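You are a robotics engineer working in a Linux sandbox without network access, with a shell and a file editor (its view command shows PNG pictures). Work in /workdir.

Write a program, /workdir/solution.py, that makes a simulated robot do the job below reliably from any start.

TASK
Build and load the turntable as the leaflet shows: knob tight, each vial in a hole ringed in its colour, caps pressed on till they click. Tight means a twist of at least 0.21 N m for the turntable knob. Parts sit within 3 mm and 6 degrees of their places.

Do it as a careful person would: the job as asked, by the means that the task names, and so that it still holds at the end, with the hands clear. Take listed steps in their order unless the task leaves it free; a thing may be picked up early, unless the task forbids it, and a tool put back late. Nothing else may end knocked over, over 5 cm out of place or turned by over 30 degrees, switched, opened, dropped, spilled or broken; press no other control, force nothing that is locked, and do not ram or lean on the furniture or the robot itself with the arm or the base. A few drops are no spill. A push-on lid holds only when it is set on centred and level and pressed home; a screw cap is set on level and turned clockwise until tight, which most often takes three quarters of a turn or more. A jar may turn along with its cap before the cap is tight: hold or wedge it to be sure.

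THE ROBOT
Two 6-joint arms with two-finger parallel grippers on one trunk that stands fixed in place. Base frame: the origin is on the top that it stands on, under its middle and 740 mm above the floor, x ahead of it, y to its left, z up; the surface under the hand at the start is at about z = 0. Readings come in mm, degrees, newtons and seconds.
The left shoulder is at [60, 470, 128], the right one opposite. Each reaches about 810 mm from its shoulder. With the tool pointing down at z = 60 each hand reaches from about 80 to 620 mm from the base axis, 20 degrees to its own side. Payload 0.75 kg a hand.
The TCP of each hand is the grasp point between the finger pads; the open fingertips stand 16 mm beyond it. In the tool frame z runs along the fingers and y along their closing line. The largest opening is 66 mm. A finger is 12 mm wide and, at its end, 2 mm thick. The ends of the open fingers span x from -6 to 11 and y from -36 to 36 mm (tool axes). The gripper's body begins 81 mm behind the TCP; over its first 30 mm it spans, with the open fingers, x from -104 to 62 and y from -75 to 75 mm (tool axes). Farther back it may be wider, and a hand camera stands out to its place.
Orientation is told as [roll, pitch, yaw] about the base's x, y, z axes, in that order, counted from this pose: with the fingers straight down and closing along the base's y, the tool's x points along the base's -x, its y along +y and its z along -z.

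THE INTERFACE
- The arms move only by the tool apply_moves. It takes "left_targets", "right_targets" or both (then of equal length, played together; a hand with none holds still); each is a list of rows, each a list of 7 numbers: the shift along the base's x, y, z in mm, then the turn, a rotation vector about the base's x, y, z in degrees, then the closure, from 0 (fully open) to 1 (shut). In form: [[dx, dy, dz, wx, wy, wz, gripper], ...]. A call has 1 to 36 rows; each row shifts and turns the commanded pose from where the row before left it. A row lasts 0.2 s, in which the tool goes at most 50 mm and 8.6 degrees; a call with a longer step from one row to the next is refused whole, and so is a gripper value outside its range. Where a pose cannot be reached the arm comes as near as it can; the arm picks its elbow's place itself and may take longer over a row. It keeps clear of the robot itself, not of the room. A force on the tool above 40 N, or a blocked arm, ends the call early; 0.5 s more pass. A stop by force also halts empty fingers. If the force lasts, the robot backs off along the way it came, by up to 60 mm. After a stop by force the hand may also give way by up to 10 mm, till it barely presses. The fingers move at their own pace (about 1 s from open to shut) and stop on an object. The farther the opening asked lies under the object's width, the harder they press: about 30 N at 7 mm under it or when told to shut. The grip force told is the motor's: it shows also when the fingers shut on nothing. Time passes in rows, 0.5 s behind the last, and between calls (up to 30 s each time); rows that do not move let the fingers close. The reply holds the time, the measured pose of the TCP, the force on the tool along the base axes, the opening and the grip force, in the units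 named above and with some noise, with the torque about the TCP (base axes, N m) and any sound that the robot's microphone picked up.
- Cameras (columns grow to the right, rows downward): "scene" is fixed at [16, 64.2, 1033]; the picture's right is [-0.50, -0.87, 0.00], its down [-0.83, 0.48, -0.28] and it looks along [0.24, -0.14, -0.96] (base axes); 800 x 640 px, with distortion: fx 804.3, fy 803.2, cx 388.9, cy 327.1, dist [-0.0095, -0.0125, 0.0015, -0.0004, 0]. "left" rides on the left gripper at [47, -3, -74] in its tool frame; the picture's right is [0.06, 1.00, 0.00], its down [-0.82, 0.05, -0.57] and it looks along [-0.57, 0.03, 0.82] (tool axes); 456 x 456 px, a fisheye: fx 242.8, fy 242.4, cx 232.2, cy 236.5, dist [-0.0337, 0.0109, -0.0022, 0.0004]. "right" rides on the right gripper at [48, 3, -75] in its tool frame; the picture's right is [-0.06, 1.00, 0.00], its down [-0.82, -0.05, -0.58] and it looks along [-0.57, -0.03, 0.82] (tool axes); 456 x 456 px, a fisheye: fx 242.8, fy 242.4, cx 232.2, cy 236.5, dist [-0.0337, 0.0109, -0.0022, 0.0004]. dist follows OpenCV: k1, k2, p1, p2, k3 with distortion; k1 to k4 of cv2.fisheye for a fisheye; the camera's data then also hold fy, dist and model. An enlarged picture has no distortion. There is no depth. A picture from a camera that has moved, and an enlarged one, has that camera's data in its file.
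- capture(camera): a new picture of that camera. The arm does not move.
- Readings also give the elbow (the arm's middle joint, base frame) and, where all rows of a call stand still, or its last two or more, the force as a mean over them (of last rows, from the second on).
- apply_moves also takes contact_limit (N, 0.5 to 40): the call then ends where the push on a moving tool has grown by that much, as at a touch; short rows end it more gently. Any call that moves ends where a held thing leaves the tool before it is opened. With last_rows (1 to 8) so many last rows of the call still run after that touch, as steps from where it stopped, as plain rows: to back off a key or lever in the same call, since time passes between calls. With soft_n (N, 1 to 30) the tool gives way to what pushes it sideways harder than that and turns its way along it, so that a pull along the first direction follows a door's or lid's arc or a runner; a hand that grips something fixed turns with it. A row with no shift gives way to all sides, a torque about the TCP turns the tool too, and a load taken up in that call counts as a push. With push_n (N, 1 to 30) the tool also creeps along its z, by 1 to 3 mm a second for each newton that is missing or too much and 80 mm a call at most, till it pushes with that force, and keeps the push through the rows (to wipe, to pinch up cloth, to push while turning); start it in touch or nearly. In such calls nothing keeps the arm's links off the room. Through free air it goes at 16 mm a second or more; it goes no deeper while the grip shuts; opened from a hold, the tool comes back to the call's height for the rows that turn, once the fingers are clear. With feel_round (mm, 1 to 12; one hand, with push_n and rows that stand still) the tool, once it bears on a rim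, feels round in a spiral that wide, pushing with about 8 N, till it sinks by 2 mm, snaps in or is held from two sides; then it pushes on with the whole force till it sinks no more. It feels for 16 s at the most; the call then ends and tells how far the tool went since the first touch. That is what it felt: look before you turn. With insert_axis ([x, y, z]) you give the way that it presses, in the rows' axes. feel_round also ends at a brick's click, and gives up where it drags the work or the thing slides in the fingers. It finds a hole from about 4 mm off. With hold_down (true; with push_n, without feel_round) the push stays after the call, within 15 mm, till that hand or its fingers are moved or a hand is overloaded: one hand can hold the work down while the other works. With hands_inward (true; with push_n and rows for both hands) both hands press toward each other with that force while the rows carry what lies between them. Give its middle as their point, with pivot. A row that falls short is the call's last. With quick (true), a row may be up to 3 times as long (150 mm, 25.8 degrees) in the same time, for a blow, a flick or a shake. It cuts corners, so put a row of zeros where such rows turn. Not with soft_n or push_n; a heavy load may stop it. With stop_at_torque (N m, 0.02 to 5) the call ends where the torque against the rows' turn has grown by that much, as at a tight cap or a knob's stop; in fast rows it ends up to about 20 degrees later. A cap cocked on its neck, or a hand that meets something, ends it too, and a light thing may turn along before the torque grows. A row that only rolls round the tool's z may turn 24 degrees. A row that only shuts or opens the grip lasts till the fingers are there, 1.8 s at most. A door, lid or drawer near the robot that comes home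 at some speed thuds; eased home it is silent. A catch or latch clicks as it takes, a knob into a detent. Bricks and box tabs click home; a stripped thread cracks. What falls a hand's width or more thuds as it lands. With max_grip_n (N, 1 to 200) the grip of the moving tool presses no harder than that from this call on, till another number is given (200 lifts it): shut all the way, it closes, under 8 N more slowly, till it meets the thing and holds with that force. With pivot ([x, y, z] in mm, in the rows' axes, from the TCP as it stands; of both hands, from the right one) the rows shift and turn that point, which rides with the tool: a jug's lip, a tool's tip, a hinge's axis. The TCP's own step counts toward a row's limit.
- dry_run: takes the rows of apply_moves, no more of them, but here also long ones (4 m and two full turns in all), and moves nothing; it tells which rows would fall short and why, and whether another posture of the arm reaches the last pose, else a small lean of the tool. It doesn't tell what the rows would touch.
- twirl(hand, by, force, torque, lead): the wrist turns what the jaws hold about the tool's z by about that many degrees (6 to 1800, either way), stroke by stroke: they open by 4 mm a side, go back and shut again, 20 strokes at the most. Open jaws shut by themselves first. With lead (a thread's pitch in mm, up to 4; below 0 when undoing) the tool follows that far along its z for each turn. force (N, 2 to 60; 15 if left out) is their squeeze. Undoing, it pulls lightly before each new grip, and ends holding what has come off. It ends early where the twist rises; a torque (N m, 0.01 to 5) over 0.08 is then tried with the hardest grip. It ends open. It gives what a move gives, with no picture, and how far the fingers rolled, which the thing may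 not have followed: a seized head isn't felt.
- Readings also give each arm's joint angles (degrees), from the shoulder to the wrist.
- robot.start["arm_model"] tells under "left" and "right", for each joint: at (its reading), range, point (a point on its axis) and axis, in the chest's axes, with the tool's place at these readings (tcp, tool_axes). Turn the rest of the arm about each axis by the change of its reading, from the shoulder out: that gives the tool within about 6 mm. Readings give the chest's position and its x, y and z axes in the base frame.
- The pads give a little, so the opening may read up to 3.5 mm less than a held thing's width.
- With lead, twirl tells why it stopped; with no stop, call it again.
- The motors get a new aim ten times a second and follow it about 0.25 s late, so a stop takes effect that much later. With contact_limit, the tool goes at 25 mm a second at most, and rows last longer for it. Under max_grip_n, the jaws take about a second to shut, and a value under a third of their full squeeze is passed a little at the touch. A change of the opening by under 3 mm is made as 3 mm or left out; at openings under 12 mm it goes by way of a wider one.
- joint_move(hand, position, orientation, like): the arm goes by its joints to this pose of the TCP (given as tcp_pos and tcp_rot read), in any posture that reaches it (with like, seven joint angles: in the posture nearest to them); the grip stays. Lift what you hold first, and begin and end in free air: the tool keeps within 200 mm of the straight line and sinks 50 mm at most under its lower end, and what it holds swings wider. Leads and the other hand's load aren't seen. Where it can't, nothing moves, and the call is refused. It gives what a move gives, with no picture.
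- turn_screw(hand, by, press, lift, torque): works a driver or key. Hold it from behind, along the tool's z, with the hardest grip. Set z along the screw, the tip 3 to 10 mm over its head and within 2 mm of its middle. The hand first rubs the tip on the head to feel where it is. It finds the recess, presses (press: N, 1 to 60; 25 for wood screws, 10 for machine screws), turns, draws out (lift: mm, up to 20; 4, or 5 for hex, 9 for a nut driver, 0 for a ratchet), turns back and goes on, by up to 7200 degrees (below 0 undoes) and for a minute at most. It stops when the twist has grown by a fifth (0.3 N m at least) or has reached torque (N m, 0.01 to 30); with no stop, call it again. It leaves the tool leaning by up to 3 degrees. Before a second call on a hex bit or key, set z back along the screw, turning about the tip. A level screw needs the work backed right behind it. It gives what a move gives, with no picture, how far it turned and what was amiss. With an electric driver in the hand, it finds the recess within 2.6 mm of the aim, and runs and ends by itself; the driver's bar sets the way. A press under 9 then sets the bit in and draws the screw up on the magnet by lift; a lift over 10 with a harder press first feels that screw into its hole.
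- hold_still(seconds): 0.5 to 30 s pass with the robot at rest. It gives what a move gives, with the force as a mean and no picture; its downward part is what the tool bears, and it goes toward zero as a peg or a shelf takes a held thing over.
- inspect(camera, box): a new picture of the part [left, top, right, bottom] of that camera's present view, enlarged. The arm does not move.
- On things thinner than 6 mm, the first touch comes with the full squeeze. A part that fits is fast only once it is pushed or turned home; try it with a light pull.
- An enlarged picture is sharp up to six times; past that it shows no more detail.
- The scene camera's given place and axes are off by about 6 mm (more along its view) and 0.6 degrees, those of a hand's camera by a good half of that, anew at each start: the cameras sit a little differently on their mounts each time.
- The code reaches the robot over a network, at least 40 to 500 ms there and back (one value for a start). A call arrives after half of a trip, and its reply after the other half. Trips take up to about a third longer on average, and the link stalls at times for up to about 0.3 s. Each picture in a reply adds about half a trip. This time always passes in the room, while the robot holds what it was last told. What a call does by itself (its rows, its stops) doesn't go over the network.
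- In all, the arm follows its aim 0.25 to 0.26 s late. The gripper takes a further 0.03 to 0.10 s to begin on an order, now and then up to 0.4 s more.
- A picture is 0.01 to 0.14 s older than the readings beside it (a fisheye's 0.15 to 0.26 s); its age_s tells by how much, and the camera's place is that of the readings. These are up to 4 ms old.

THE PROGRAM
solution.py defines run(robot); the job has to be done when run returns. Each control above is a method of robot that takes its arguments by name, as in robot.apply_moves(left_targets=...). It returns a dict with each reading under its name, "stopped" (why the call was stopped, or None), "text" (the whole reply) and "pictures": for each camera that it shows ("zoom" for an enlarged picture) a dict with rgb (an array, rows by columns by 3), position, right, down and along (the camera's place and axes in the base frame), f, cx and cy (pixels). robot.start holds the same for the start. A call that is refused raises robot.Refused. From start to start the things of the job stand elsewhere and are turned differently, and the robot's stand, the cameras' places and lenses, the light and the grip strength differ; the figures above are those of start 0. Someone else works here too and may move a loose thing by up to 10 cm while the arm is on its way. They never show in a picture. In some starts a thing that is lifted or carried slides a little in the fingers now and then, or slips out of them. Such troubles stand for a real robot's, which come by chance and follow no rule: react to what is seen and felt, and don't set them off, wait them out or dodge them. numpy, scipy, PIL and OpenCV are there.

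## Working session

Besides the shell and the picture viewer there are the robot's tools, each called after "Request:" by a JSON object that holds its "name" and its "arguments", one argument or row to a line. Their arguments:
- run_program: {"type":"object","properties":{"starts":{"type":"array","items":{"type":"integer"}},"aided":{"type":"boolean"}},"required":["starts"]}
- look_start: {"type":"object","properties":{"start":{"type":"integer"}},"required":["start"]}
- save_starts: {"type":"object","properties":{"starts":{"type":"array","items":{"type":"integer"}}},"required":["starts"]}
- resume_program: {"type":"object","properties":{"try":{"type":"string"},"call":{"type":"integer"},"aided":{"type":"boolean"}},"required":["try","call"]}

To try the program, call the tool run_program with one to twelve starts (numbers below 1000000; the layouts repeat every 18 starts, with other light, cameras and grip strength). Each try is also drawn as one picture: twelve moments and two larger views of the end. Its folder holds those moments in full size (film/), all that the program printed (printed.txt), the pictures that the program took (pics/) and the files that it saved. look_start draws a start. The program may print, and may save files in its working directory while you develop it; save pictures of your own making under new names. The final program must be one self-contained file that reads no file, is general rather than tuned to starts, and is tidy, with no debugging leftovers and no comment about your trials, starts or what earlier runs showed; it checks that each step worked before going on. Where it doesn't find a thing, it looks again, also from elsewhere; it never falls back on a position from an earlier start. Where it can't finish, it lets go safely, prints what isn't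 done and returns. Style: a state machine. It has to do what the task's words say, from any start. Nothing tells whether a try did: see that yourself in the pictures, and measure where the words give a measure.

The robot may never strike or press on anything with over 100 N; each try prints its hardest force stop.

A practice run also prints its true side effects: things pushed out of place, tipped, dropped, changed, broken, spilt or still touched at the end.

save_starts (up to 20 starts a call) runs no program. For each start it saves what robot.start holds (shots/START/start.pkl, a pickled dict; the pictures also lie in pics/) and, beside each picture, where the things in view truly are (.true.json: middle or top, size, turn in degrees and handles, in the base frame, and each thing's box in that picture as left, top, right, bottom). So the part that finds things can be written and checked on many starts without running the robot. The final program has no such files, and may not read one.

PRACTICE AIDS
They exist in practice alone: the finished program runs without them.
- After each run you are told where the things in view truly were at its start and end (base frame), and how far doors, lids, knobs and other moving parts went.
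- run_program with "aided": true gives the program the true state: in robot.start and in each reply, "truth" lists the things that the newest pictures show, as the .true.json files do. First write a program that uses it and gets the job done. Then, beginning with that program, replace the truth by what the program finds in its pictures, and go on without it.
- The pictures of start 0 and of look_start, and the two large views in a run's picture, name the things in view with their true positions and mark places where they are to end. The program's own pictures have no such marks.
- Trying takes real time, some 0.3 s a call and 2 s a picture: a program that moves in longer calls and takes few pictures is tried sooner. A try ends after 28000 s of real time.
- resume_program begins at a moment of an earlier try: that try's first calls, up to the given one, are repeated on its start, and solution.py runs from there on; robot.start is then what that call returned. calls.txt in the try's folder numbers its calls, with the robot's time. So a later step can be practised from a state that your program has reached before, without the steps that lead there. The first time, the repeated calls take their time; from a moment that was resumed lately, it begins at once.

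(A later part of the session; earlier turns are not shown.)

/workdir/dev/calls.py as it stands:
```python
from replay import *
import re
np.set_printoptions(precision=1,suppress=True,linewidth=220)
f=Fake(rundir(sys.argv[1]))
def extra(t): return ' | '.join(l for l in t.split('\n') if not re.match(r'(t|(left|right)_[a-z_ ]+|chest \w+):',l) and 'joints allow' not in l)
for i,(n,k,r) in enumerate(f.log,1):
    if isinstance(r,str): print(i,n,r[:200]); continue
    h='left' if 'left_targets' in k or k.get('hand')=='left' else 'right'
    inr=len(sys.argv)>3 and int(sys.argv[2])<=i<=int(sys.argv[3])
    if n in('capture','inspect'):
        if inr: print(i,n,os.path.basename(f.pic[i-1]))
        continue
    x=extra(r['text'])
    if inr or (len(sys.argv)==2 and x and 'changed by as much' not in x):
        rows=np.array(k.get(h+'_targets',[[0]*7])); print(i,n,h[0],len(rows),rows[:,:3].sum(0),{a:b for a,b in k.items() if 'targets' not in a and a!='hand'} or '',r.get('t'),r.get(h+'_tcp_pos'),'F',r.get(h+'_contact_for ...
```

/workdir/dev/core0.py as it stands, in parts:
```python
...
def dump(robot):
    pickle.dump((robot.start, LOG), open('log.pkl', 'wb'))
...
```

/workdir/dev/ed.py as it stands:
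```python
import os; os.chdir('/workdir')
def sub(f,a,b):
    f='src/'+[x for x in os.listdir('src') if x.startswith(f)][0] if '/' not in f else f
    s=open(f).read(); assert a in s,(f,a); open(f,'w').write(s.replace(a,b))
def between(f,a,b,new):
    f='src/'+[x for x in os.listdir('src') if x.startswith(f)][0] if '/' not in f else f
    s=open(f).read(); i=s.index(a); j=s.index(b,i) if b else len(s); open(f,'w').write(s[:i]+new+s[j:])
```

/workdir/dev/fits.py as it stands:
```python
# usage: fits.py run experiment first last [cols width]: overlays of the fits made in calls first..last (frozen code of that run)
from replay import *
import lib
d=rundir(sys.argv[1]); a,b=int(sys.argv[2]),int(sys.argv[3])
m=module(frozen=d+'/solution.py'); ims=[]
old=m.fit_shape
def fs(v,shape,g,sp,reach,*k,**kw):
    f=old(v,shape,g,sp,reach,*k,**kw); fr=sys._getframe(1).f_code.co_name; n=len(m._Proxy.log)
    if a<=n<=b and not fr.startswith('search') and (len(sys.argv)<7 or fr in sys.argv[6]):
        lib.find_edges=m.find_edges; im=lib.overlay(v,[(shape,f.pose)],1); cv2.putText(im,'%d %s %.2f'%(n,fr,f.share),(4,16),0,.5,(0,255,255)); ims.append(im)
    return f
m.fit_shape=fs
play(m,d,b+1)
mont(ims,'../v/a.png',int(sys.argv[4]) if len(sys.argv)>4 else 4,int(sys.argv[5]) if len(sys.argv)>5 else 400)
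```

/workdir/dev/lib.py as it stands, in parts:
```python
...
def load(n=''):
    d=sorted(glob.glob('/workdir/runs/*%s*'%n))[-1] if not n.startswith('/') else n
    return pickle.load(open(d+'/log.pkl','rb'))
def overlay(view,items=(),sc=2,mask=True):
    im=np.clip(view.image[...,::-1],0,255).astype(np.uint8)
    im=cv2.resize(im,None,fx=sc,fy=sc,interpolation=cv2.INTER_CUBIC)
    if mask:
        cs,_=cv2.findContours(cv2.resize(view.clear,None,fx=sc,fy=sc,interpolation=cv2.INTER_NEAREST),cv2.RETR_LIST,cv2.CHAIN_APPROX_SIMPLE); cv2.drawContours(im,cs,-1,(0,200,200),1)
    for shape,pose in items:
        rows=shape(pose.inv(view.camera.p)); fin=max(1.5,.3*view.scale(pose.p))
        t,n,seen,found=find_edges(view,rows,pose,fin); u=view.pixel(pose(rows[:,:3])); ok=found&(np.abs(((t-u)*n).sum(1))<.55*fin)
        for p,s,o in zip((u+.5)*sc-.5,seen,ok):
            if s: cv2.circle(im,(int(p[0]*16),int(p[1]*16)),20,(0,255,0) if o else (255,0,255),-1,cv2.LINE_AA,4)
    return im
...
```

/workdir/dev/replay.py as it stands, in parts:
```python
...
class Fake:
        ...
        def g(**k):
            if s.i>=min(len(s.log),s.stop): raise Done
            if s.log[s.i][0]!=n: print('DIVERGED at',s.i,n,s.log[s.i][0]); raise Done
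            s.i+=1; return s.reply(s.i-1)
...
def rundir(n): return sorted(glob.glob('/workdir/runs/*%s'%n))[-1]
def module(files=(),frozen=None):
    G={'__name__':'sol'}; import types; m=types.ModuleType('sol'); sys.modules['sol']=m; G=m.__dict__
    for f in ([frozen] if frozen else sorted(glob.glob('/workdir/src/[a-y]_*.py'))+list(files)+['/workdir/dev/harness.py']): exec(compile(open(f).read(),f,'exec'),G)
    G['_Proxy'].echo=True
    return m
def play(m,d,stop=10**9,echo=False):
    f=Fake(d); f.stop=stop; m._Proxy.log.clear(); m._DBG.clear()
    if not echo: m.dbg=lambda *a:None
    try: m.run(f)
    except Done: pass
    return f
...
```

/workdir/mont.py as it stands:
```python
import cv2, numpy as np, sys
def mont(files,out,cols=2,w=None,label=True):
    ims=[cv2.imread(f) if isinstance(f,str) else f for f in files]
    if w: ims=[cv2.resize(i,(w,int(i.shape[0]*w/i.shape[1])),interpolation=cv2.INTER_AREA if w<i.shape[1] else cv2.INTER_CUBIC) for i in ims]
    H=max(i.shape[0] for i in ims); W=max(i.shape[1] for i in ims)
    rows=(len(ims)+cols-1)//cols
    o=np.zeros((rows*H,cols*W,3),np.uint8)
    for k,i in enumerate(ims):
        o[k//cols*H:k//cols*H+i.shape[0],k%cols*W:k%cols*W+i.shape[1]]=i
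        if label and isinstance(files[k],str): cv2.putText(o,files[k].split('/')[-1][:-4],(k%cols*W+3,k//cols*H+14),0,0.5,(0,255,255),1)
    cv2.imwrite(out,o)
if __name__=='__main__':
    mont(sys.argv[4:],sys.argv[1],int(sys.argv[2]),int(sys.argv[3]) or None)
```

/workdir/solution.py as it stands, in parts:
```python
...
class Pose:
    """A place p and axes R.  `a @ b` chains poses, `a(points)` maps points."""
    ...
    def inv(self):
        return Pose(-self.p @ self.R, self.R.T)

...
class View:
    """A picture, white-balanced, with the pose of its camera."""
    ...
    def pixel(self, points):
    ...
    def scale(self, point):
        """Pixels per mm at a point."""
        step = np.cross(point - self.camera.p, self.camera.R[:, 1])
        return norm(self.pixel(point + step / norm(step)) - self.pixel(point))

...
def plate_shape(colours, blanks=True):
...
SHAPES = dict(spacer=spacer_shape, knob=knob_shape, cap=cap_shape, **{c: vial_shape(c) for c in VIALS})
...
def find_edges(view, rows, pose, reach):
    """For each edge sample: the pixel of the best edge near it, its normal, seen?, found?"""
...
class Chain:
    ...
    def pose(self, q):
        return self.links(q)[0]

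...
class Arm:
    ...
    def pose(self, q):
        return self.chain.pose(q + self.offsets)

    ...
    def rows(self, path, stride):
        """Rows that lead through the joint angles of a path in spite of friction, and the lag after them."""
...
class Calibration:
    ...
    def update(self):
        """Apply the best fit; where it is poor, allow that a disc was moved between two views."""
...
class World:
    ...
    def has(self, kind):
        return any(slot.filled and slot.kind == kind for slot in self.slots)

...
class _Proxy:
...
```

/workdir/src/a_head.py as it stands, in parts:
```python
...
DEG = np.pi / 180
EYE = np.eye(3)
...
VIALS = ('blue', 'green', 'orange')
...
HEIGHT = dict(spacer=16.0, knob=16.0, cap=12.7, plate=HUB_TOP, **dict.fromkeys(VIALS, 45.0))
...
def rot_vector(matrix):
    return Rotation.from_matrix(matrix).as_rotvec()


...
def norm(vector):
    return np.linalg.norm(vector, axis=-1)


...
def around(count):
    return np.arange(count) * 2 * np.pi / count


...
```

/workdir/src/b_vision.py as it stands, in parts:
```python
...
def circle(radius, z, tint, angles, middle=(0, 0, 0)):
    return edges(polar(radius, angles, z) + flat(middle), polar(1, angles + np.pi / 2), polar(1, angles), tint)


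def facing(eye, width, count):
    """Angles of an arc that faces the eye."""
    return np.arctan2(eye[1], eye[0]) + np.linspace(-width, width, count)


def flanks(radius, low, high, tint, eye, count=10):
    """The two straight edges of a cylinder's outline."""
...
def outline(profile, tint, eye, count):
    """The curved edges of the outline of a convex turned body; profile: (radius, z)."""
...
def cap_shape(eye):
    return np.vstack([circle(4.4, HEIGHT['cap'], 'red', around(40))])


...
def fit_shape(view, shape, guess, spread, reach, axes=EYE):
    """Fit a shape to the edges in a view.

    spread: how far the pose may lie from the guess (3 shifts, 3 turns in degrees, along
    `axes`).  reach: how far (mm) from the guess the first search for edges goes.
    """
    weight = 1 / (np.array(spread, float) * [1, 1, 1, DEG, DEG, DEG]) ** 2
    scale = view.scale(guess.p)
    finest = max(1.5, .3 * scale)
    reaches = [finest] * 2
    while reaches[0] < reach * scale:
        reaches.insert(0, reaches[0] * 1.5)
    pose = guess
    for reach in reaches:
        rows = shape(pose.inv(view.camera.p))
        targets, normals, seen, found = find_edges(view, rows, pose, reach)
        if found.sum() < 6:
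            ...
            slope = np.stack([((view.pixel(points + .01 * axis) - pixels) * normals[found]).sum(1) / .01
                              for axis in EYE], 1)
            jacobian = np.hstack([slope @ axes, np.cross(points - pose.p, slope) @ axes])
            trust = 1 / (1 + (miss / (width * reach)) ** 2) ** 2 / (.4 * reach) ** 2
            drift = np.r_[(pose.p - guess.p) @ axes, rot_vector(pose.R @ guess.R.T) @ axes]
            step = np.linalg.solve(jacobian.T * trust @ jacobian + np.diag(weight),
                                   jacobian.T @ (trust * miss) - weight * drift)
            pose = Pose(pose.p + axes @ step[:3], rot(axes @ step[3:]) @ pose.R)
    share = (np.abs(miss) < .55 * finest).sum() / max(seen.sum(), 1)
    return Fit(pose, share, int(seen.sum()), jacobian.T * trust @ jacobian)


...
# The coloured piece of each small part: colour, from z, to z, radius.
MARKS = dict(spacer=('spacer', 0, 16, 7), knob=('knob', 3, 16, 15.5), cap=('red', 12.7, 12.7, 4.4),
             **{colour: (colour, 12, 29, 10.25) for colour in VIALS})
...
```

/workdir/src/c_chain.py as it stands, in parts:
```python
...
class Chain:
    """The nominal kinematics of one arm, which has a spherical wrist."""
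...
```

```bash
cd /workdir; grep -n -B14 -A8 "TROUBLE" runs/021_start1/dbg.txt | head -40 | cut -c1-200; echo; grep -E "bear|==|entry" runs/021_start1/dbg.txt | cut -c1-110 | tail -42
```

```text
322-[547] settle [-0.2 -0.3 -0.9]
323-[548] gripped 19.2 32.7
324-[551] turntable [-0.3  0.0  0.5] [-0.0  0.1  0.1] 0.98 82
325-[554] hold [-1.2  0.9  0.0] [-0.2 -0.1 -0.0] 1.0 40
326-[554] turntable [0.1 0.1 0.1] [0.1 0.0 0.0] 0.9 86
327-[554] align [2.2 1.5] 1.58 15.22
328-[555] align [-0.3  0.5] 0.54 7.63
329-[556] align [ 0.6 -0.1] 0.25 1.31
330-[557] align [ 0.5 -0.1] 0.24 1.01
331-[558] entry [-0.4 -0.1  9.2]  [-1.1 -1.3  0.3]
332-[559] bear 4 [0.2 0.3 2.9]  [-2.4 -2.0  1.8] 
333-[560] bear 12 [-1.0 -2.0  2.0]  [-0.7  1.1 13.0] 
334-[561] bear 17 [-1.9 -3.5 -0.0]  [-0.2 -0.5 15.7] 
335-[562] bear 22 [ -4.0  -8.0 -12.9]  [ 5.4  7.4 13.0] 
336:[562] TROUBLE the cap slipped out of the fingers  
337-[562] state recover
338-[564] == cap in hole 6 left 10.0 0.26 [535.5 576.7  -0.0]
339:[567] TROUBLE the cap is not where it was  
340-[567] state recover
341-[569] state search
342-[569] search 0 ['cap'] [535.5 576.7   0.0]
343-[569] state search
344-[569] search 1 ['cap'] [535.5 576.7   0.0]
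345-[571] == cap in hole 6 left 10.0 0.26 [544.6 577.4  -0.0]
346:[573] TROUBLE the cap is not where it was  
347-[573] state recover
348-[575] state search
349-[575] search 0 ['cap'] [544.6 577.4   0.0]
350-[575] state search
351-[575] search 1 ['cap'] [544.6 577.4   0.0]
352-[577] == cap in hole 6 left 10.0 0.26 [551.5 584.1  -0.0]
353:[579] TROUBLE the cap is not where it was  
354-[579] state recover
355-[581] state search
356-[581] search 0 ['cap'] [551.5 584.1   0.0]
357-[581] state search
358-[581] search 1 ['cap'] [551.5 584.1   0.0]
359-[583] == cap in hole 6 left 10.0 0.26 [560.2 585.5  -0.0]
360:[585] TROUBLE the cap is not where it was  
361-[585] state recover

[404] == vial in hole 6 right 10.0 0.34 [ 274.3 -184.8   -0.0]
[420] entry [-0.1 -0.5 19.0]  [-2.4 -2.0 -1.2]
[421] bear 7 [-0.2 -0.1  1.2]  [-4.0 -5.7  6.2] 
[423] == cap in hole 1 right 0.0 0.0 [165.6 -66.6  -0.0]
[444] entry [-0.0  0.5  8.7]  [-0.8 -1.1  0.7]
[445] bear 4 [-0.2  0.8  3.1]  [-0.2 -0.7  4.1] 
[446] bear 12 [-0.8 -1.2  2.1]  [ 0.1  0.5 12.4] 
[447] bear 17 [-0.5 -2.3 -1.8]  [-0.3 -1.2 16.6] snap
[449] == cap in hole 2 right 10.0 1.73 [ 308.9 -259.1   -0.0]
[468] entry [ 0.0 -0.8  7.5]  [-1.4 -2.4 -0.2]
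[469] bear 4 [-1.0 -4.3  3.4]  [-0.9 -1.4  6.2] 
[470] bear 12 [-2.4 -8.1  2.0]  [ 0.1  0.8 12.7] 
[471] bear 17 [-2.2 -9.1 -3.0]  [-0.2  0.0 15.6] snap
[473] == cap in hole 3 right 0.0 1.55 [457.7 -49.0  -0.0]
[492] entry [-0.8  1.4  5.0]  [-1.2 -0.7  0.1]
[493] bear 4 [-0.9  0.3  3.1]  [-0.9  0.3  4.5] 
[494] bear 12 [-2.1 -1.7  1.9]  [ 0.0  0.1 13.5] 
[495] bear 17 [-1.8 -2.5 -0.4]  [-0.8 -1.3 14.8] snap
[497] == cap in hole 4 right 19.0 1.83 [ 489.1 -215.3   -0.0]
[513] entry [0.3 0.0 7.5]  [0.0 0.5 1.2]
[514] bear 4 [ 0.4 -0.1  1.9]  [-2.2 -1.4  3.1] 
[515] bear 12 [-1.1 -2.5  1.3]  [-2.7 -2.7 14.0] 
[516] bear 17 [-3.8 -6.6 -3.7]  [-1.5 -0.1 15.6] snap
[518] == cap in hole 5 right 0.0 0.0 [ 494.5 -292.2   -0.0]
[536] entry [-0.3  0.1  6.4]  [-4.3 -4.6 -1.4]
[537] bear 4 [-1.0 -0.5  3.1]  [-1.8 -1.0  1.0] 
[538] bear 12 [-1.8 -2.2  2.5]  [ 0.6  0.4 12.6] 
[539] bear 17 [-3.1 -4.0 -0.2]  [ 0.7 -0.1 16.6] snap
[541] == cap in hole 6 right 10.0 0.25 [ 143.0 -188.5   -0.0]
[558] entry [-0.4 -0.1  9.2]  [-1.1 -1.3  0.3]
[559] bear 4 [0.2 0.3 2.9]  [-2.4 -2.0  1.8] 
[560] bear 12 [-1.0 -2.0  2.0]  [-0.7  1.1 13.0] 
[561] bear 17 [-1.9 -3.5 -0.0]  [-0.2 -0.5 15.7] 
[562] bear 22 [ -4.0  -8.0 -12.9]  [ 5.4  7.4 13.0] 
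[564] == cap in hole 6 left 10.0 0.26 [535.5 576.7  -0.0]
[571] == cap in hole 6 left 10.0 0.26 [544.6 577.4  -0.0]
[577] == cap in hole 6 left 10.0 0.26 [551.5 584.1  -0.0]
[583] == cap in hole 6 left 10.0 0.26 [560.2 585.5  -0.0]
[589] == cap in hole 6 left 10.0 0.26 [566.9 586.2  -0.0]
[595] == cap in hole 6 left 10.0 0.26 [572.4 599.6  -0.0]
[601] == cap in hole 6 left 10.0 0.26 [572.7 600.4  -0.0]
[607] == cap in hole 6 left 10.0 0.26 [573.9 604.9  -0.0]
```

```bash
cd /workdir; sed -n '/== knob/,/TROUBLE/p' runs/021_start12/dbg.txt | grep -v -E "settle|turntable" | cut -c1-150 | head -50
```

```text
[179] == knob left 0.0 0.0 [192.0 181.3   0.0]
[182] locate knob [0.3 0.3 1.3] 0.72 80
[186] gripped 30.8 33.5
[192] hold [-0.6  0.2  0.3] [-0.3  0.5  0.0] 0.61 72
[192] align [ 0.6 -2.5] 1.99 13.86
[193] align [ 1.0 -0.1] 0.4 8.2
[194] align [-0.6  0.4] 0.36 5.16
[195] align [1.0 0.4] 0.17 3.92
[196] align [ 0.7 -1.2] 0.54 3.38
[197] align [-1.3 -0.4] 0.56 2.55
[198] align [0.5 0.3] 0.17 1.1
[199] entry [-1.2  1.1 11.1]  [-2.6  3.5  1.1]
[200] bear 4 [-0.4 -0.2  8.6]  [ 0.4 -0.2 12.2] 
[200] state tighten
[202] stroke 0.01 29.7 [-0.8 -0.8 28.5]
[203] twist 0.06  
[204] twist 0.03  
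[205] twist 0.07  
[206] twist 0.01  
[207] twist 0.00  
[208] twist 0.04  
[209] twist 0.02  
[210] twist 0.05  
[211] twist 0.00  
[212] twist 0.05  
[216] knob fit [ 0.1 -0.2  8.7] 0.68
[216] knob 8.74 0.07 0.02 
[221] stroke -0.01 29.4 [-0.4 -1.4 32.5]
[226] knob fit [-0.4 -1.1  7.8] 0.64
[226] knob 7.84 0 0.03 
[231] stroke -0.03 30.5 [-0.7 -0.8 30.1]
[236] knob fit [-0.4 -0.8  7.9] 0.65
[236] knob 7.85 0 -0.01 
[239] stroke -0.02 30.8 [-0.7 -0.5 29.5]
[244] knob fit [-0.6 -1.0  8.4] 0.71
[244] knob 8.36 0 -0.01 
[250] stroke -0.01 29.4 [-0.4  0.4 31.6]
[255] knob fit [-0.4 -0.7  8.1] 0.68
[255] knob 8.14 0 -0.02 
[259] stroke 0.0 30.5 [-1.2 -0.4 31.4]
[264] knob fit [-0.4 -0.5  7.7] 0.66
[264] knob 7.7 0 0.01 
[267] stroke 0.02 30.8 [-1.0 -0.2 30.4]
[272] knob fit [-0.6 -1.1  7.7] 0.57
[272] knob 7.66 0 0.02 
[275] stroke 0.0 29.4 [-0.9 -0.3 30.7]
[280] knob fit [-0.4 -1.0  7.7] 0.69
[280] knob 7.68 0 0.03 
[283] stroke -0.03 30.8 [-0.7 -0.5 30.5]
[288] knob fit [-0.3 -0.7  8.2] 0.65
```

```bash
cd /workdir/dev; python3 - <<'E'
from lib import *
st=pickle.load(open('/workdir/shots/12/start.pkl','rb'))
for s in ('left','right'):
    c=Chain(st,s); print(s,c.axes[5],c.home.R[:,2])
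E
python3 calls.py 021_start12 199 232 | cut -c1-230
```

```text
left [ 0.01 -0.02  1.00] [-0.01  0.02 -1.00]
right [-0.01 -0.01 -1.00] [-0.01 -0.01 -1.00]
199 apply_moves l 5 [-0.1  0.2 -4.1] {'contact_limit': 14.0} 382.2 [353.5, 2.8, 89.9] F [-2.6, 3.5, 1.1] 30.8 
200 apply_moves l 12 [0. 0. 0.] {'push_n': 4, 'insert_axis': [0, 0, -1]} 385.3 [354.7, 2.3, 87.4] F [0.4, -0.2, 12.2] 30.5 
201 apply_moves l 1 [ 0.1 -0.2  3.9]  386.1 [354.7, 2.3, 87.4] F [-3.3, 5.2, 4.4] 30.5 
202 apply_moves l 19 [-0.1  0.1 -0. ] {'stop_at_torque': 0.15} 387.3 [354.8, 2.0, 87.2] F [-0.1, 1.0, 0.1] 29.7 stopped in row 3 (left hand): the torque grew by the amount asked; the commanded pose is now the measured one
203 apply_moves l 9 [0. 0. 0.] {'push_n': 14, 'insert_axis': [0, 0, -1]} 389.7 [354.7, 2.0, 87.1] F [-4.2, 5.2, 16.0] 29.4 
204 apply_moves l 9 [0. 0. 0.] {'push_n': 14, 'insert_axis': [0, 0, -1]} 392.1 [354.7, 2.0, 87.0] F [-3.5, 5.9, 15.2] 29.4 
205 apply_moves l 9 [0. 0. 0.] {'push_n': 14, 'insert_axis': [0, 0, -1]} 394.6 [354.7, 2.0, 87.0] F [-3.8, 7.8, 11.0] 29.4 
206 apply_moves l 9 [0. 0. 0.] {'push_n': 14, 'insert_axis': [0, 0, -1]} 397.0 [354.7, 2.0, 87.0] F [-5.0, 7.4, 13.9] 29.4 
207 apply_moves l 9 [0. 0. 0.] {'push_n': 14, 'insert_axis': [0, 0, -1]} 399.4 [354.7, 1.9, 86.9] F [-4.2, 6.8, 15.1] 29.4 
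208 apply_moves l 9 [0. 0. 0.] {'push_n': 14, 'insert_axis': [0, 0, -1]} 401.9 [354.7, 1.8, 86.8] F [-4.2, 6.4, 15.6] 29.4 
209 apply_moves l 9 [0. 0. 0.] {'push_n': 14, 'insert_axis': [0, 0, -1]} 404.3 [354.7, 1.8, 86.8] F [-4.5, 7.5, 15.3] 29.4 
210 apply_moves l 9 [0. 0. 0.] {'push_n': 14, 'insert_axis': [0, 0, -1]} 406.9 [354.8, 1.8, 86.8] F [-4.6, 6.3, 16.3] 29.4 
211 apply_moves l 9 [0. 0. 0.] {'push_n': 14, 'insert_axis': [0, 0, -1]} 409.3 [354.7, 1.8, 86.7] F [-5.1, 7.1, 15.3] 29.4 
212 apply_moves l 9 [0. 0. 0.] {'push_n': 14, 'insert_axis': [0, 0, -1]} 411.8 [354.7, 1.8, 86.7] F [-4.0, 7.4, 15.9] 29.4 
213 apply_moves l 1 [ 0.3 -0.5  9.7]  412.6 [354.7, 1.8, 86.7] F [-2.4, 3.1, 10.7] 29.4 
214 apply_moves l 1 [0. 0. 0.]  413.6 [355.2, 0.9, 85.1] F [1.0, -0.5, 1.5] 44.5 
215 capture 253_left.png
216 inspect 254_zoom.png
217 apply_moves l 6 [ 1.1  2.8 -1.5] {'contact_limit': 11.0} 415.9 [355.3, 4.3, 79.8] F [-3.2, 5.2, -1.0] 44.5 
218 apply_moves l 10 [-1.1 -2.2 25.6] {'contact_limit': 11.0} 418.6 [354.4, 2.6, 89.7] F [1.4, -3.5, -1.3] 44.5 
219 apply_moves l 1 [0. 0. 0.]  419.9 [354.9, 2.2, 91.2] F [3.8, -5.5, -1.2] 29.4 
220 apply_moves l 1 [ -0.8   0.9 -15.7]  420.7 [354.9, 2.1, 91.1] F [0.0, -0.5, 2.6] 29.4 
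221 apply_moves l 22 [-0.1  0.1 -0. ] {'stop_at_torque': 0.15} 425.7 [355.4, 1.8, 91.2] F [1.9, -2.7, 9.3] 29.4 
222 apply_moves l 1 [ 0.1 -0.2  5.8]  426.6 [355.3, 1.8, 91.2] F [3.0, -7.2, 5.5] 29.4 
223 apply_moves l 1 [0. 0. 0.]  427.6 [354.8, 2.7, 88.5] F [0.1, -0.9, 0.4] 44.5 
224 apply_moves l 36 [-0.  -0.1  0. ]  435.4 [353.9, 2.2, 88.2] F [2.3, -4.0, -0.1] 44.5 
225 capture 264_left.png
226 inspect 265_zoom.png
227 apply_moves l 6 [ 1.8  0.1 -5.4] {'contact_limit': 11.0} 437.7 [356.5, 3.8, 89.6] F [-2.9, 5.2, -1.2] 44.5 
228 apply_moves l 6 [-1.9 -1.8 -0.9] {'contact_limit': 11.0} 439.5 [355.5, 1.7, 89.3] F [-1.8, 4.6, -0.5] 44.5 
229 apply_moves l 1 [0. 0. 0.]  440.8 [355.4, 1.7, 89.0] F [-3.3, 5.9, -0.3] 30.5 
230 apply_moves l 1 [0.8 1.3 0.2]  441.6 [355.5, 1.7, 89.0] F [-1.5, 0.7, 0.1] 30.5 
231 apply_moves l 36 [ 0.   0.1 -0. ] {'stop_at_torque': 0.15} 449.5 [355.5, 1.7, 89.0] F [1.7, -2.6, 3.7] 30.5 
232 apply_moves l 1 [ 0.1 -0.2  5.8]  450.3 [355.5, 1.6, 89.0] F [0.4, -1.4, -0.1] 30.5 
```

```bash
cd /workdir; grep -B9 -A6 "TROUBLE" runs/021_start7/dbg.txt | head -34 | cut -c1-160; echo; grep -B7 -A1 "TROUBLE" runs/021_start5/dbg.txt | cut -c1-160; grep -h -E "under|found|cal " runs/021*/dbg.txt | cut -c1-200
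```

```text
[490] entry [-0.8 -0.6  8.9]  [-0.9 -0.2  0.1]
[491] bear 4 [-0.9 -1.6  2.2]  [-1.2 -0.9  6.5] 
[492] bear 12 [-1.0 -2.4  1.9]  [-2.6 -2.1 11.8] 
[493] bear 17 [-1.0 -3.5  0.3]  [-1.3 -2.6 18.8] snap
[495] == cap in hole 3 right 0.0 0.01 [  43.4 -229.7   -0.0]
[498] locate cap [-0.3 -0.3  2.1] 0.88 40
[501] settle [ 1.3 -0.1 -0.4]
[502] settle [-0.8  0.5  0.3]
[503] gripped 19.2 33.1
[504] TROUBLE the cap slipped out of the fingers stopped in row 5: the held thing left the tool 
[504] state recover
[506] == cap in hole 3 right 10.0 0.27 [77.5 48.3 -0.0]
[509] locate cap [-0.3  0.3  0.9] 0.98 40
[512] settle [-0.7 -0.5 -0.2]
[513] gripped 18.9 32.8
[516] turntable [ 0.4  1.2 -1.0] [ 0.1  0.3 -0.1] 0.97 68
--
[524] align [ 0.7 -0.1] 0.53 2.52
[525] align [-1.4  0.1] 0.88 2.14
[526] align [1.1 0.9] 0.6 1.74
[527] align [-0.7 -0.4] 0.73 1.13
[528] entry [-0.8 -0.7  8.6]  [0.3 0.6 0.6]
[529] bear 4 [-0.7 -0.5  3.8]  [-1.0 -1.1  2.7] 
[530] bear 12 [-0.6 -2.0  2.3]  [-1.9 -0.9 12.6] snap
[532] == cap in hole 4 right 10.0 0.33 [ 474.3 -309.5   -0.0]
[535] locate cap [0.1 0.4 0.2] 0.4 40
[535] TROUBLE the cap is not where it was  
[535] state recover
[537] state search
[537] search 0 ['cap'] [ 469.1 -313.4    0.0]
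[539] == cap in hole 4 right 10.0 0.25 [ 186.5 -439.6    0.0]
[542] locate cap [0.1 0.3 0.1] 0.4 40
[542] TROUBLE the cap is not where it was  
[542] state recover

[232] align [ 0.1 -2.1] 1.91 14.26
[233] align [-0.4 -0.2] 0.34 6.79
[234] entry [-1.1 -0.8 21.4]  [-1.1  1.8  0.9]
[235] bear 7 [-0.1  0.1 -0.2]  [-1.4  2.4  6.9] 
[237] == spacer 3 left 19.0 1.38 [207.4 331.9  -0.0]
[240] locate spacer [0.3 0.1 0.5] 0.78 88
[243] touch [ 0.4 -0.1  4.1] [ 0.1 -0.2  1.6]
[243] TROUBLE the hand did not get down to the spacer out of reach 
[243] state recover
[245] == spacer 3 left 19.0 1.38 [207.9 332.8   0.0]
[248] locate spacer [0.4 0.1 0.3] 0.81 88
[251] touch [ 0.7 -0.1  5.5] [ 0.0 -0.2  1.4]
[251] TROUBLE the hand did not get down to the spacer out of reach 
[251] state recover
--
[315] align [-0.5  0.9] 0.58 2.29
[316] align [ 0.7 -0.1] 0.47 1.62
[317] align [-0.0 -0.2] 0.43 1.05
[318] entry [ 0.9 -0.8  8.9]  [-4.7 -5.2  0.2]
[319] bear 4 [ 0.9 -0.7  8.9]  [-3.9 -4.7  5.9] 
[322] hold [-0.3 -0.1 -0.6] [-0.1  1.6  0.0] 0.64 72
[322] turntable [-1.7 -2.3  0.5] [ 0.1 -0.0 -0.5] 0.19 129
[322] TROUBLE the turntable is not where it was  
[322] state recover
--
[497] align [ 1.7 -0.1] 0.99 3.44
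[498] align [-0.8  1.2] 0.79 3.41
[499] align [-0.1 -2.5] 0.76 4.01
[500] align [0.1 0.3] 0.66 3.38
[501] entry [ 0.5 -0.1 20.4]  [-0.2  0.2  1.3]
[502] bear 7 [0.1 0.3 2.1]  [-2.2 -1.4  5.8] 
[504] state relay
[504] TROUBLE no part for the vial in hole 4 is to be had  
[504] state recover
[506] state relay
[506] TROUBLE no part for the vial in hole 4 is to be had  
[506] state recover
[26] cal 27.57 [(6, array([ 1.2, -0.0,  0.2, -3.5,  0.8, -4.7])), (5, array([-0.3, -0.2,  0.3, -0.1,  1.9, -1.0]))]
[68] found {'spacer': 3, 'plate': 1, 'knob': 1, 'cap': 7, 'blue': 2, 'green': 2, 'orange': 2}
[149] under 1.0 27 0.0 76
[29] cal 15.25 [(6, array([-0.8, -0.1,  0.2,  1.9,  0.5,  0.8])), (5, array([ 0.0, -0.1,  0.1,  0.3, -0.3,  0.9]))]
[71] found {'spacer': 3, 'plate': 1, 'knob': 1, 'cap': 7, 'blue': 2, 'green': 2, 'orange': 2}
[163] under 1.0 19 0.08 63
[26] cal 38.28 [(6, array([-2.0, -0.1, -0.2,  6.0,  0.1,  0.4])), (5, array([ 0.0, -0.2,  0.2, -2.2,  0.4,  2.0]))]
[68] found {'spacer': 3, 'plate': 1, 'knob': 1, 'cap': 6, 'blue': 2, 'green': 2, 'orange': 1}
[285] under nan 0 0.0 80
[26] cal 23.84 [(6, array([ 0.9,  0.2, -0.2, -3.1,  1.2, -2.5])), (5, array([ 0.7,  0.2, -0.4, -1.2, -0.2, -3.4]))]
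[65] found {'spacer': 4, 'plate': 1, 'knob': 1, 'cap': 7, 'blue': 2, 'green': 2, 'orange': 2}
[155] under 1.0 34 0.0 66
```

```bash
cd /workdir/dev; python3 calls.py 021_start5 241 243 | cut -c1-600; grep -E "locate cap|locate knob" ../runs/021*/dbg.txt | awk '{print $(NF-1)}' | tr '\n' ' '; echo; grep -E "locate (blue|green|orange|spacer)" ../runs/021*/dbg.txt | awk '{print $(NF-1)}' | tr '\n' ' '; timeout 550 python3 fits.py 021_start7 535 542 4 400 locate
```

```text
241 apply_moves l 4 [ -1.5   1.  -13.1]  493.3 [208.6, 338.7, 52.8] F [0.4, 0.0, 2.0] 30.1 
242 apply_moves l 11 [ -0.5  -2.5 -28.3] {'contact_limit': 11.0} 496.3 [208.5, 335.8, 23.8] F [-0.1, -1.0, 1.7] 30.1 
243 apply_moves l 6 [-0.9 -0.1 -4.3] {'contact_limit': 11.0} 497.2 [208.3, 335.9, 23.7] F [0.1, -0.2, 1.6] 30.1 left hand out of reach, approached as far as the arm can: row 1 (row 1: the arm would meet the robot's body; short by 4.0 mm and 1.0 degrees)
0.66 0.65 0.85 0.72 0.82 0.48 0.88 0.95 0.72 0.64 0.66 0.92 0.88 0.92 0.9 0.82 0.62 0.62 0.48 0.42 0.88 0.98 0.4 0.4 0.35 0.42 0.42 
0.73 0.82 0.84 0.53 0.56 0.54 0.6 0.63 0.56 0.84 0.69 0.86 0.81 0.86 0.78 0.81 0.72 0.61 0.7 0.56 0.77 0.75 0.74 0.7 0.82 0.46 0.52 0.79 0.42 0.54 0.46 fetch: the cap slipped out of the fingers
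fetch: the cap is not where it was
fetch: the cap is not where it was
calls 543 real 26
```

View /workdir/v/a.png

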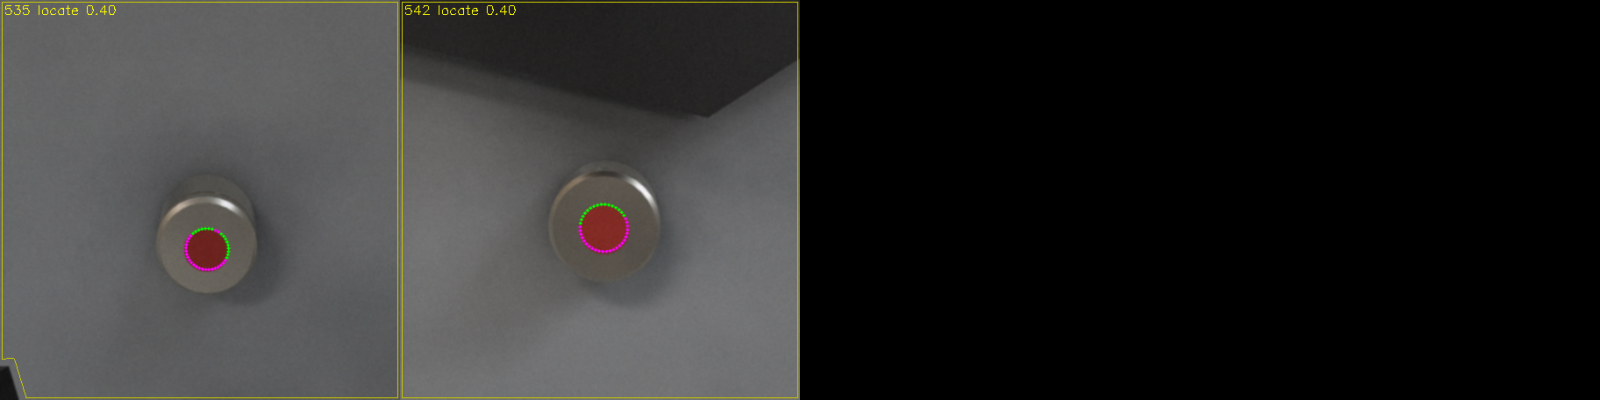

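```bash
cd /workdir/dev; cat > collect.py <<'E'
# collect.py RUN...: pickles the fits made by named functions of those runs into /tmp/fits_RUN.pkl
from replay import *
for r in sys.argv[1:]:
    d=rundir(r); m=module(frozen=d+'/solution.py'); out=[]; old=m.fit_shape
    def fs(v,shape,g,sp,reach,*k):
        f=old(v,shape,g,sp,reach,*k); fr=sys._getframe(1); n=len(m._Proxy.log)
        if not fr.f_code.co_name.startswith('search'):
            L=fr.f_locals; job=L['self']; kind=L['part'].kind if 'part' in L else L['held'].kind if 'held' in L else 'knob' if fr.f_code.co_name=='knob_height' else 'mounted' if job.world.has('plate') else 'base'
            V=dict(v.__dict__); V['image']=V['image'].astype(np.float16); V['camera']=(v.camera.p,v.camera.R); V.pop('told')
            out.append(dict(n=n,fn=fr.f_code.co_name,kind=kind,view=V,guess=(g.p,g.R),sp=sp,reach=reach,k=k,fit=(f.pose.p,f.pose.R),share=f.share,colours=job.world.colours))
        return f
    m.fit_shape=fs
    import io,contextlib
    with contextlib.redirect_stdout(io.StringIO()): play(m,d)
    pickle.dump(out,open('/tmp/fits_%s.pkl'%r,'wb')); print(r,len(out))
E
cat >> lib.py <<'E'
def fits(pat='*'):
    for f in sorted(glob.glob('/tmp/fits_%s.pkl'%pat)):
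        for e in pickle.load(open(f,'rb')):
            v=View.__new__(View); v.__dict__.update(e['view']); v.image=v.image.astype(np.float32); v.camera=Pose(*v.camera)
            k=e['kind']; e.update(run=f[10:-4],view=v,guess=Pose(*e['guess']),fit=Pose(*e['fit']),shape=base_shape if k=='base' else plate_shape(e['colours'],k=='plate') if k in('plate','mounted') else SHAPES[k])
            yield e
E
(python3 collect.py 021_start1 021_start5 & python3 collect.py 021_start7 021_start12; wait)
cat > t16.py <<'E'
from lib import *
import collections
R=collections.defaultdict(list)
for e in fits():
    if e['kind'] in('base','plate','mounted') : continue
    v=e['view']; pose=e['fit']; sc=v.scale(pose.p); rows=e['shape'](pose.inv(v.camera.p))
    t,n,seen,found=find_edges(v,rows,pose,.6*sc); miss=((t-v.pixel(pose(rows[:,:3])))*n).sum(1)/sc
    if e['kind']=='cap': print(e['run'],e['n'],e['fn'][:4],'%.2f'%e['share'],'mean %.2f sd %.2f dz %.1f found %.2f'%(miss[found].mean(),miss[found].std(),pose.p[2]-e['guess'].p[2],found.sum()/seen.sum()),end=' | ' ) if e['fn']=='locate' else 0
E
python3 t16.py | cut -c1-2500
```

```text
021_start7 95
021_start12 50
021_start1 89
021_start5 88
021_start1 426 loca 0.85 mean 0.05 sd 0.03 dz 1.6 found 1.00 | 021_start1 452 loca 0.72 mean 0.06 sd 0.03 dz 1.3 found 1.00 | 021_start1 476 loca 0.82 mean 0.06 sd 0.03 dz 1.5 found 1.00 | 021_start1 500 loca 0.47 mean 0.13 sd 0.13 dz 0.3 found 0.88 | 021_start1 521 loca 0.88 mean 0.07 sd 0.03 dz 1.8 found 1.00 | 021_start1 544 loca 0.95 mean 0.06 sd 0.02 dz 2.0 found 1.00 | 021_start5 554 loca 0.93 mean 0.06 sd 0.01 dz 2.2 found 1.00 | 021_start5 578 loca 0.88 mean 0.06 sd 0.02 dz 1.8 found 1.00 | 021_start5 601 loca 0.93 mean 0.06 sd 0.02 dz 1.9 found 1.00 | 021_start5 630 loca 0.90 mean 0.05 sd 0.02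 dz 1.7 found 1.00 | 021_start5 652 loca 0.82 mean 0.06 sd 0.02 dz 1.8 found 1.00 | 021_start7 446 loca 0.47 mean 0.16 sd 0.15 dz 0.2 found 0.80 | 021_start7 472 loca 0.42 mean 0.14 sd 0.15 dz 0.2 found 0.78 | 021_start7 498 loca 0.88 mean 0.06 sd 0.01 dz 2.1 found 1.00 | 021_start7 509 loca 0.97 mean 0.02 sd 0.02 dz 0.9 found 1.00 | 021_start7 535 loca 0.40 mean 0.17 sd 0.17 dz 0.2 found 0.82 | 021_start7 542 loca 0.40 mean 0.15 sd 0.18 dz 0.1 found 0.72 | 021_start7 549 loca 0.35 mean 0.15 sd 0.14 dz 0.1 found 0.75 | 021_start7 556 loca 0.42 mean 0.15 sd 0.14 dz 0.2 found 0.80 | 021_start7 596 loca 0.42 mean 0.15 sd 0.17 dz 0.2 found 0.75 | /workdir/runs/021_start5/solution.py:1445: RuntimeWarning: Mean of empty slice.
  dbg('under', inside.mean(), len(inside), outside.mean(), len(outside))
numpy/_core/_methods.py:144: RuntimeWarning: invalid value encountered in scalar divide
  ret = ret.dtype.type(ret / rcount)
```

```bash
cd /workdir/dev; python3 - <<'E'
from ed import *
sub('b',"circle(4.4, HEIGHT['cap'], 'red', around(40))","circle(4.55, HEIGHT['cap'], 'red', around(40))")
sub('b',"    return np.vstack([circle(4.55, HEIGHT['cap'], 'red', around(40))])","    return circle(4.55, HEIGHT['cap'], 'red', around(40))")
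sub('b',"cap=('red', 12.7, 12.7, 4.4)","cap=('red', 12.7, 12.7, 4.55)")
sub('b',"finest = max(1.5, .3 * scale)","finest = max(1.5, .5 * scale)")
sub('b',"np.abs(miss) < .55 * finest","np.abs(miss) < .6 * finest")
sub('dev/lib.py',"fin=max(1.5,.3*view","fin=max(1.5,.5*view"); sub('dev/lib.py',"<.55*fin","<.6*fin")
E
cat > t16.py <<'E'
from lib import *
import collections
R=collections.defaultdict(list); S=collections.defaultdict(list); ims=[]
for e in fits():
    if e['kind'] in('base','plate','mounted') : continue
    v=e['view']; f=fit_shape(v,e['shape'],e['guess'],e['sp'],e['reach'],*e['k']); pose=f.pose; sc=v.scale(pose.p); rows=e['shape'](pose.inv(v.camera.p))
    k='vial' if e['kind'] in VIALS else e['kind']
    ax=e['k'][0] if e['k'] else EYE
    S[k,e['fn']].append(np.r_[f.share,(pose.p-e['guess'].p)@ax,rot_vector(pose.R@e['guess'].R.T)@ax/DEG])
    t,n,seen,found=find_edges(v,rows,pose,.6*sc); miss=((t-v.pixel(pose(rows[:,:3])))*n).sum(1)/sc
    for r,m,s,fo in zip(rows,miss,seen,found):
        if s: R[k,e['fn'][:4],round(norm(r[:2]),2),'flank' if abs(r[5])>.5 else round(r[2],1)].append(m if fo else np.nan)
    if k=='vial' and len(ims)<8 and f.share<.7: ims.append(overlay(v,[(e['shape'],pose)],1))
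for k in sorted(R,key=str):
    a=np.array(R[k]); print(k,len(a),'found %.2f mean %.2f sd %.2f'%(np.isfinite(a).mean(),np.nanmean(a),np.nanstd(a)))
for k in S: a=np.array(S[k]); print(k,len(a),'min %.2f'%a[:,0].min(),a.mean(0),a.std(0))
if ims: mont(ims,'../v/a.png',4,400)
E
python3 t16.py
```

```text
('cap', 'loca', np.float64(4.55), np.float64(12.7)) 800 found 1.00 mean 0.00 sd 0.04
('cap', 'meas', np.float64(4.55), np.float64(12.7)) 680 found 1.00 mean -0.01 sd 0.04
('knob', 'knob', np.float64(15.3), np.float64(16.0)) 450 found 0.91 mean -0.10 sd 0.17
('knob', 'knob', np.float64(15.75), np.float64(15.2)) 546 found 0.94 mean 0.07 sd 0.20
('knob', 'knob', np.float64(15.75), np.float64(5.0)) 644 found 0.78 mean 0.19 sd 0.23
('knob', 'knob', np.float64(4.3), np.float64(16.0)) 1640 found 0.98 mean 0.02 sd 0.06
('knob', 'loca', np.float64(15.75), np.float64(15.2)) 172 found 0.83 mean 0.10 sd 0.18
('knob', 'loca', np.float64(15.75), np.float64(5.0)) 108 found 0.65 mean 0.10 sd 0.26
('knob', 'loca', np.float64(4.3), np.float64(16.0)) 280 found 1.00 mean 0.02 sd 0.05
('knob', 'meas', np.float64(15.3), np.float64(16.0)) 133 found 0.97 mean -0.03 sd 0.19
('knob', 'meas', np.float64(15.75), np.float64(15.2)) 39 found 0.95 mean 0.03 sd 0.20
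('knob', 'meas', np.float64(15.75), np.float64(5.0)) 168 found 0.91 mean -0.02 sd 0.20
('knob', 'meas', np.float64(4.3), np.float64(16.0)) 440 found 0.96 mean -0.01 sd 0.12
('spacer', 'loca', np.float64(3.5), np.float64(16.0)) 336 found 0.99 mean -0.05 sd 0.02
('spacer', 'loca', np.float64(7.0), 'flank') 224 found 0.79 mean -0.11 sd 0.16
('spacer', 'loca', np.float64(7.0), np.float64(0.0)) 306 found 0.79 mean 0.02 sd 0.09
('spacer', 'loca', np.float64(7.0), np.float64(16.0)) 366 found 1.00 mean 0.02 sd 0.02
('spacer', 'meas', np.float64(3.5), np.float64(16.0)) 288 found 0.99 mean -0.07 sd 0.05
('spacer', 'meas', np.float64(7.0), np.float64(0.0)) 213 found 0.98 mean 0.00 sd 0.05
('spacer', 'meas', np.float64(7.0), np.float64(16.0)) 174 found 0.99 mean 0.03 sd 0.04
('vial', 'loca', np.float64(10.25), 'flank') 340 found 0.96 mean 0.07 sd 0.09
('vial', 'loca', np.float64(10.25), np.float64(12.0)) 352 found 0.73 mean -0.14 sd 0.19
('vial', 'loca', np.float64(7.5), np.float64(35.3)) 272 found 0.94 mean -0.06 sd 0.13
('vial', 'meas', np.float64(10.25), 'flank') 54 found 0.81 mean -0.07 sd 0.14
('vial', 'meas', np.float64(10.25), np.float64(12.0)) 342 found 0.94 mean 0.03 sd 0.10
('vial', 'meas', np.float64(7.5), np.float64(35.3)) 271 found 0.96 mean -0.05 sd 0.11
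('spacer', 'locate') 14 min 0.75 [ 0.88  0.19  0.07  0.30  0.03  0.01 -0.00] [ 0.06  0.25  0.22  0.25  0.12  0.07  0.00]
('spacer', 'measure_hold') 12 min 0.93 [ 0.98 -0.18  0.26  0.20  0.03  0.57 -0.00] [ 0.02  0.25  0.25  0.30  0.21  0.24  0.00]
('knob', 'locate') 7 min 0.75 [ 0.78 -0.04  0.17  0.79 -0.02 -0.00 -0.00] [ 0.03  0.31  0.14  0.28  0.04  0.03  0.00]
('knob', 'measure_hold') 11 min 0.77 [ 0.85 -0.63  0.15  0.36 -0.13  0.76 -0.00] [ 0.04  0.49  0.30  0.56  0.17  0.57  0.00]
('knob', 'knob_height') 41 min 0.69 [ 0.80  0.10 -0.30  1.17  0.08  0.01 -0.00] [ 0.04  0.20  0.49  2.78  0.13  0.07  0.00]
('vial', 'locate') 17 min 0.63 [ 0.79  0.01  0.30  0.35  0.12 -0.14 -0.00] [ 0.12  0.29  0.17  0.38  0.12  0.16  0.00]
('vial', 'measure_hold') 17 min 0.75 [ 0.88 -0.19  0.30  1.57 -0.09 -1.64  0.00] [ 0.07  0.39  0.30  0.61  0.28  0.41  0.00]
('cap', 'locate') 20 min 1.00 [ 1.00  0.03  0.41  0.04 -0.00 -0.01  0.00] [ 0.00  0.26  0.24  0.59  0.02  0.03  0.00]
('cap', 'measure_hold') 17 min 1.00 [ 1.00  0.07  0.28 -0.59 -0.08  1.02 -0.00] [ 0.00  0.41  0.35  1.46  0.15  1.73  0.00]
```

View /workdir/v/a.png

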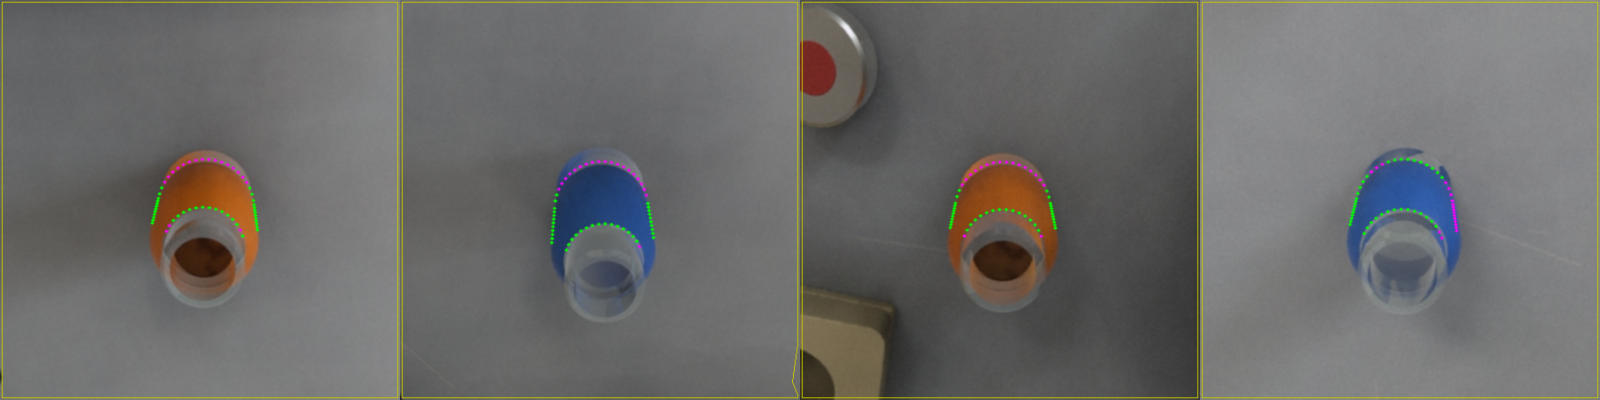

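```bash
cd /workdir/dev; cat > t17.py <<'E'
from lib import *
E=[e for e in fits() if e['kind'] in VIALS]
def mk(colour,zb,zm,rm):
    def shape(eye):
        band = outline([(7.6, 35.3), (10.25, 32), (10.25, zb)], colour, eye, 48)
        mouth = circle(rm, zm, colour, facing(eye, 1.2, 16)) * np.repeat([1, 1, -1, 1], 3)
        return np.vstack([band[band[:, 2] < 20], flanks(10.3, 14, 30, colour, eye), mouth])
    return shape
for zb,zm,rm in [(12,35.3,7.5),(12.7,35.3,7.5),(13.5,35.3,7.5),(12.7,36,7.5),(13.5,36,7.5),(13.5,36.7,7.5),(13.5,36,7.3),(13.5,36,7.7),(14.3,36.7,7.5)]:
    S={'locate':[],'measure_hold':[]}
    for e in E:
        f=fit_shape(e['view'],mk(e['kind'],zb,zm,rm),e['guess'],e['sp'],e['reach'],*e['k']); ax=e['k'][0] if e['k'] else EYE
        S[e['fn']].append(np.r_[f.share,(f.pose.p-e['guess'].p)@ax,rot_vector(f.pose.R@e['guess'].R.T)@ax/DEG][[0,1,3,5]])
    print(zb,zm,rm,*[np.mean(a,0) for a in S.values()],np.std(S['measure_hold'],0))
E
python3 t17.py
```

```text
12 35.3 7.5 [ 0.81  0.07  0.17 -0.15] [ 0.90 -0.21  1.66 -1.67] [ 0.06  0.44  0.52  0.36]
12.7 35.3 7.5 [ 0.89  0.05  0.19 -0.16] [ 0.91 -0.48  1.06 -0.78] [ 0.05  0.43  0.64  0.26]
13.5 35.3 7.5 [ 0.93 -0.09  0.22 -0.02] [ 0.91 -0.84  0.44  0.29] [ 0.05  0.42  0.74  0.58]
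12.7 36 7.5 [ 0.81  0.00 -0.12 -0.18] [ 0.91 -0.26  1.22 -1.78] [ 0.04  0.44  0.62  0.37]
13.5 36 7.5 [ 0.91 -0.00 -0.16 -0.19] [ 0.90 -0.60  0.65 -0.81] [ 0.06  0.42  0.59  0.30]
13.5 36.7 7.5 [ 0.83 -0.02 -0.48 -0.23] [ 0.91 -0.37  0.83 -1.81] [ 0.05  0.43  0.59  0.38]
13.5 36 7.3 [ 0.80 -0.01 -0.43 -0.21] [ 0.85 -0.41  0.51 -1.27] [ 0.04  0.43  0.64  0.33]
13.5 36 7.7 [ 0.94 -0.08  0.19 -0.05] [ 0.93 -0.69  0.35 -0.13] [ 0.05  0.42  0.65  0.25]
14.3 36.7 7.5 [ 0.91 -0.06 -0.52 -0.22] [ 0.90 -0.71  0.20 -0.80] [ 0.05  0.42  0.73  0.38]
```

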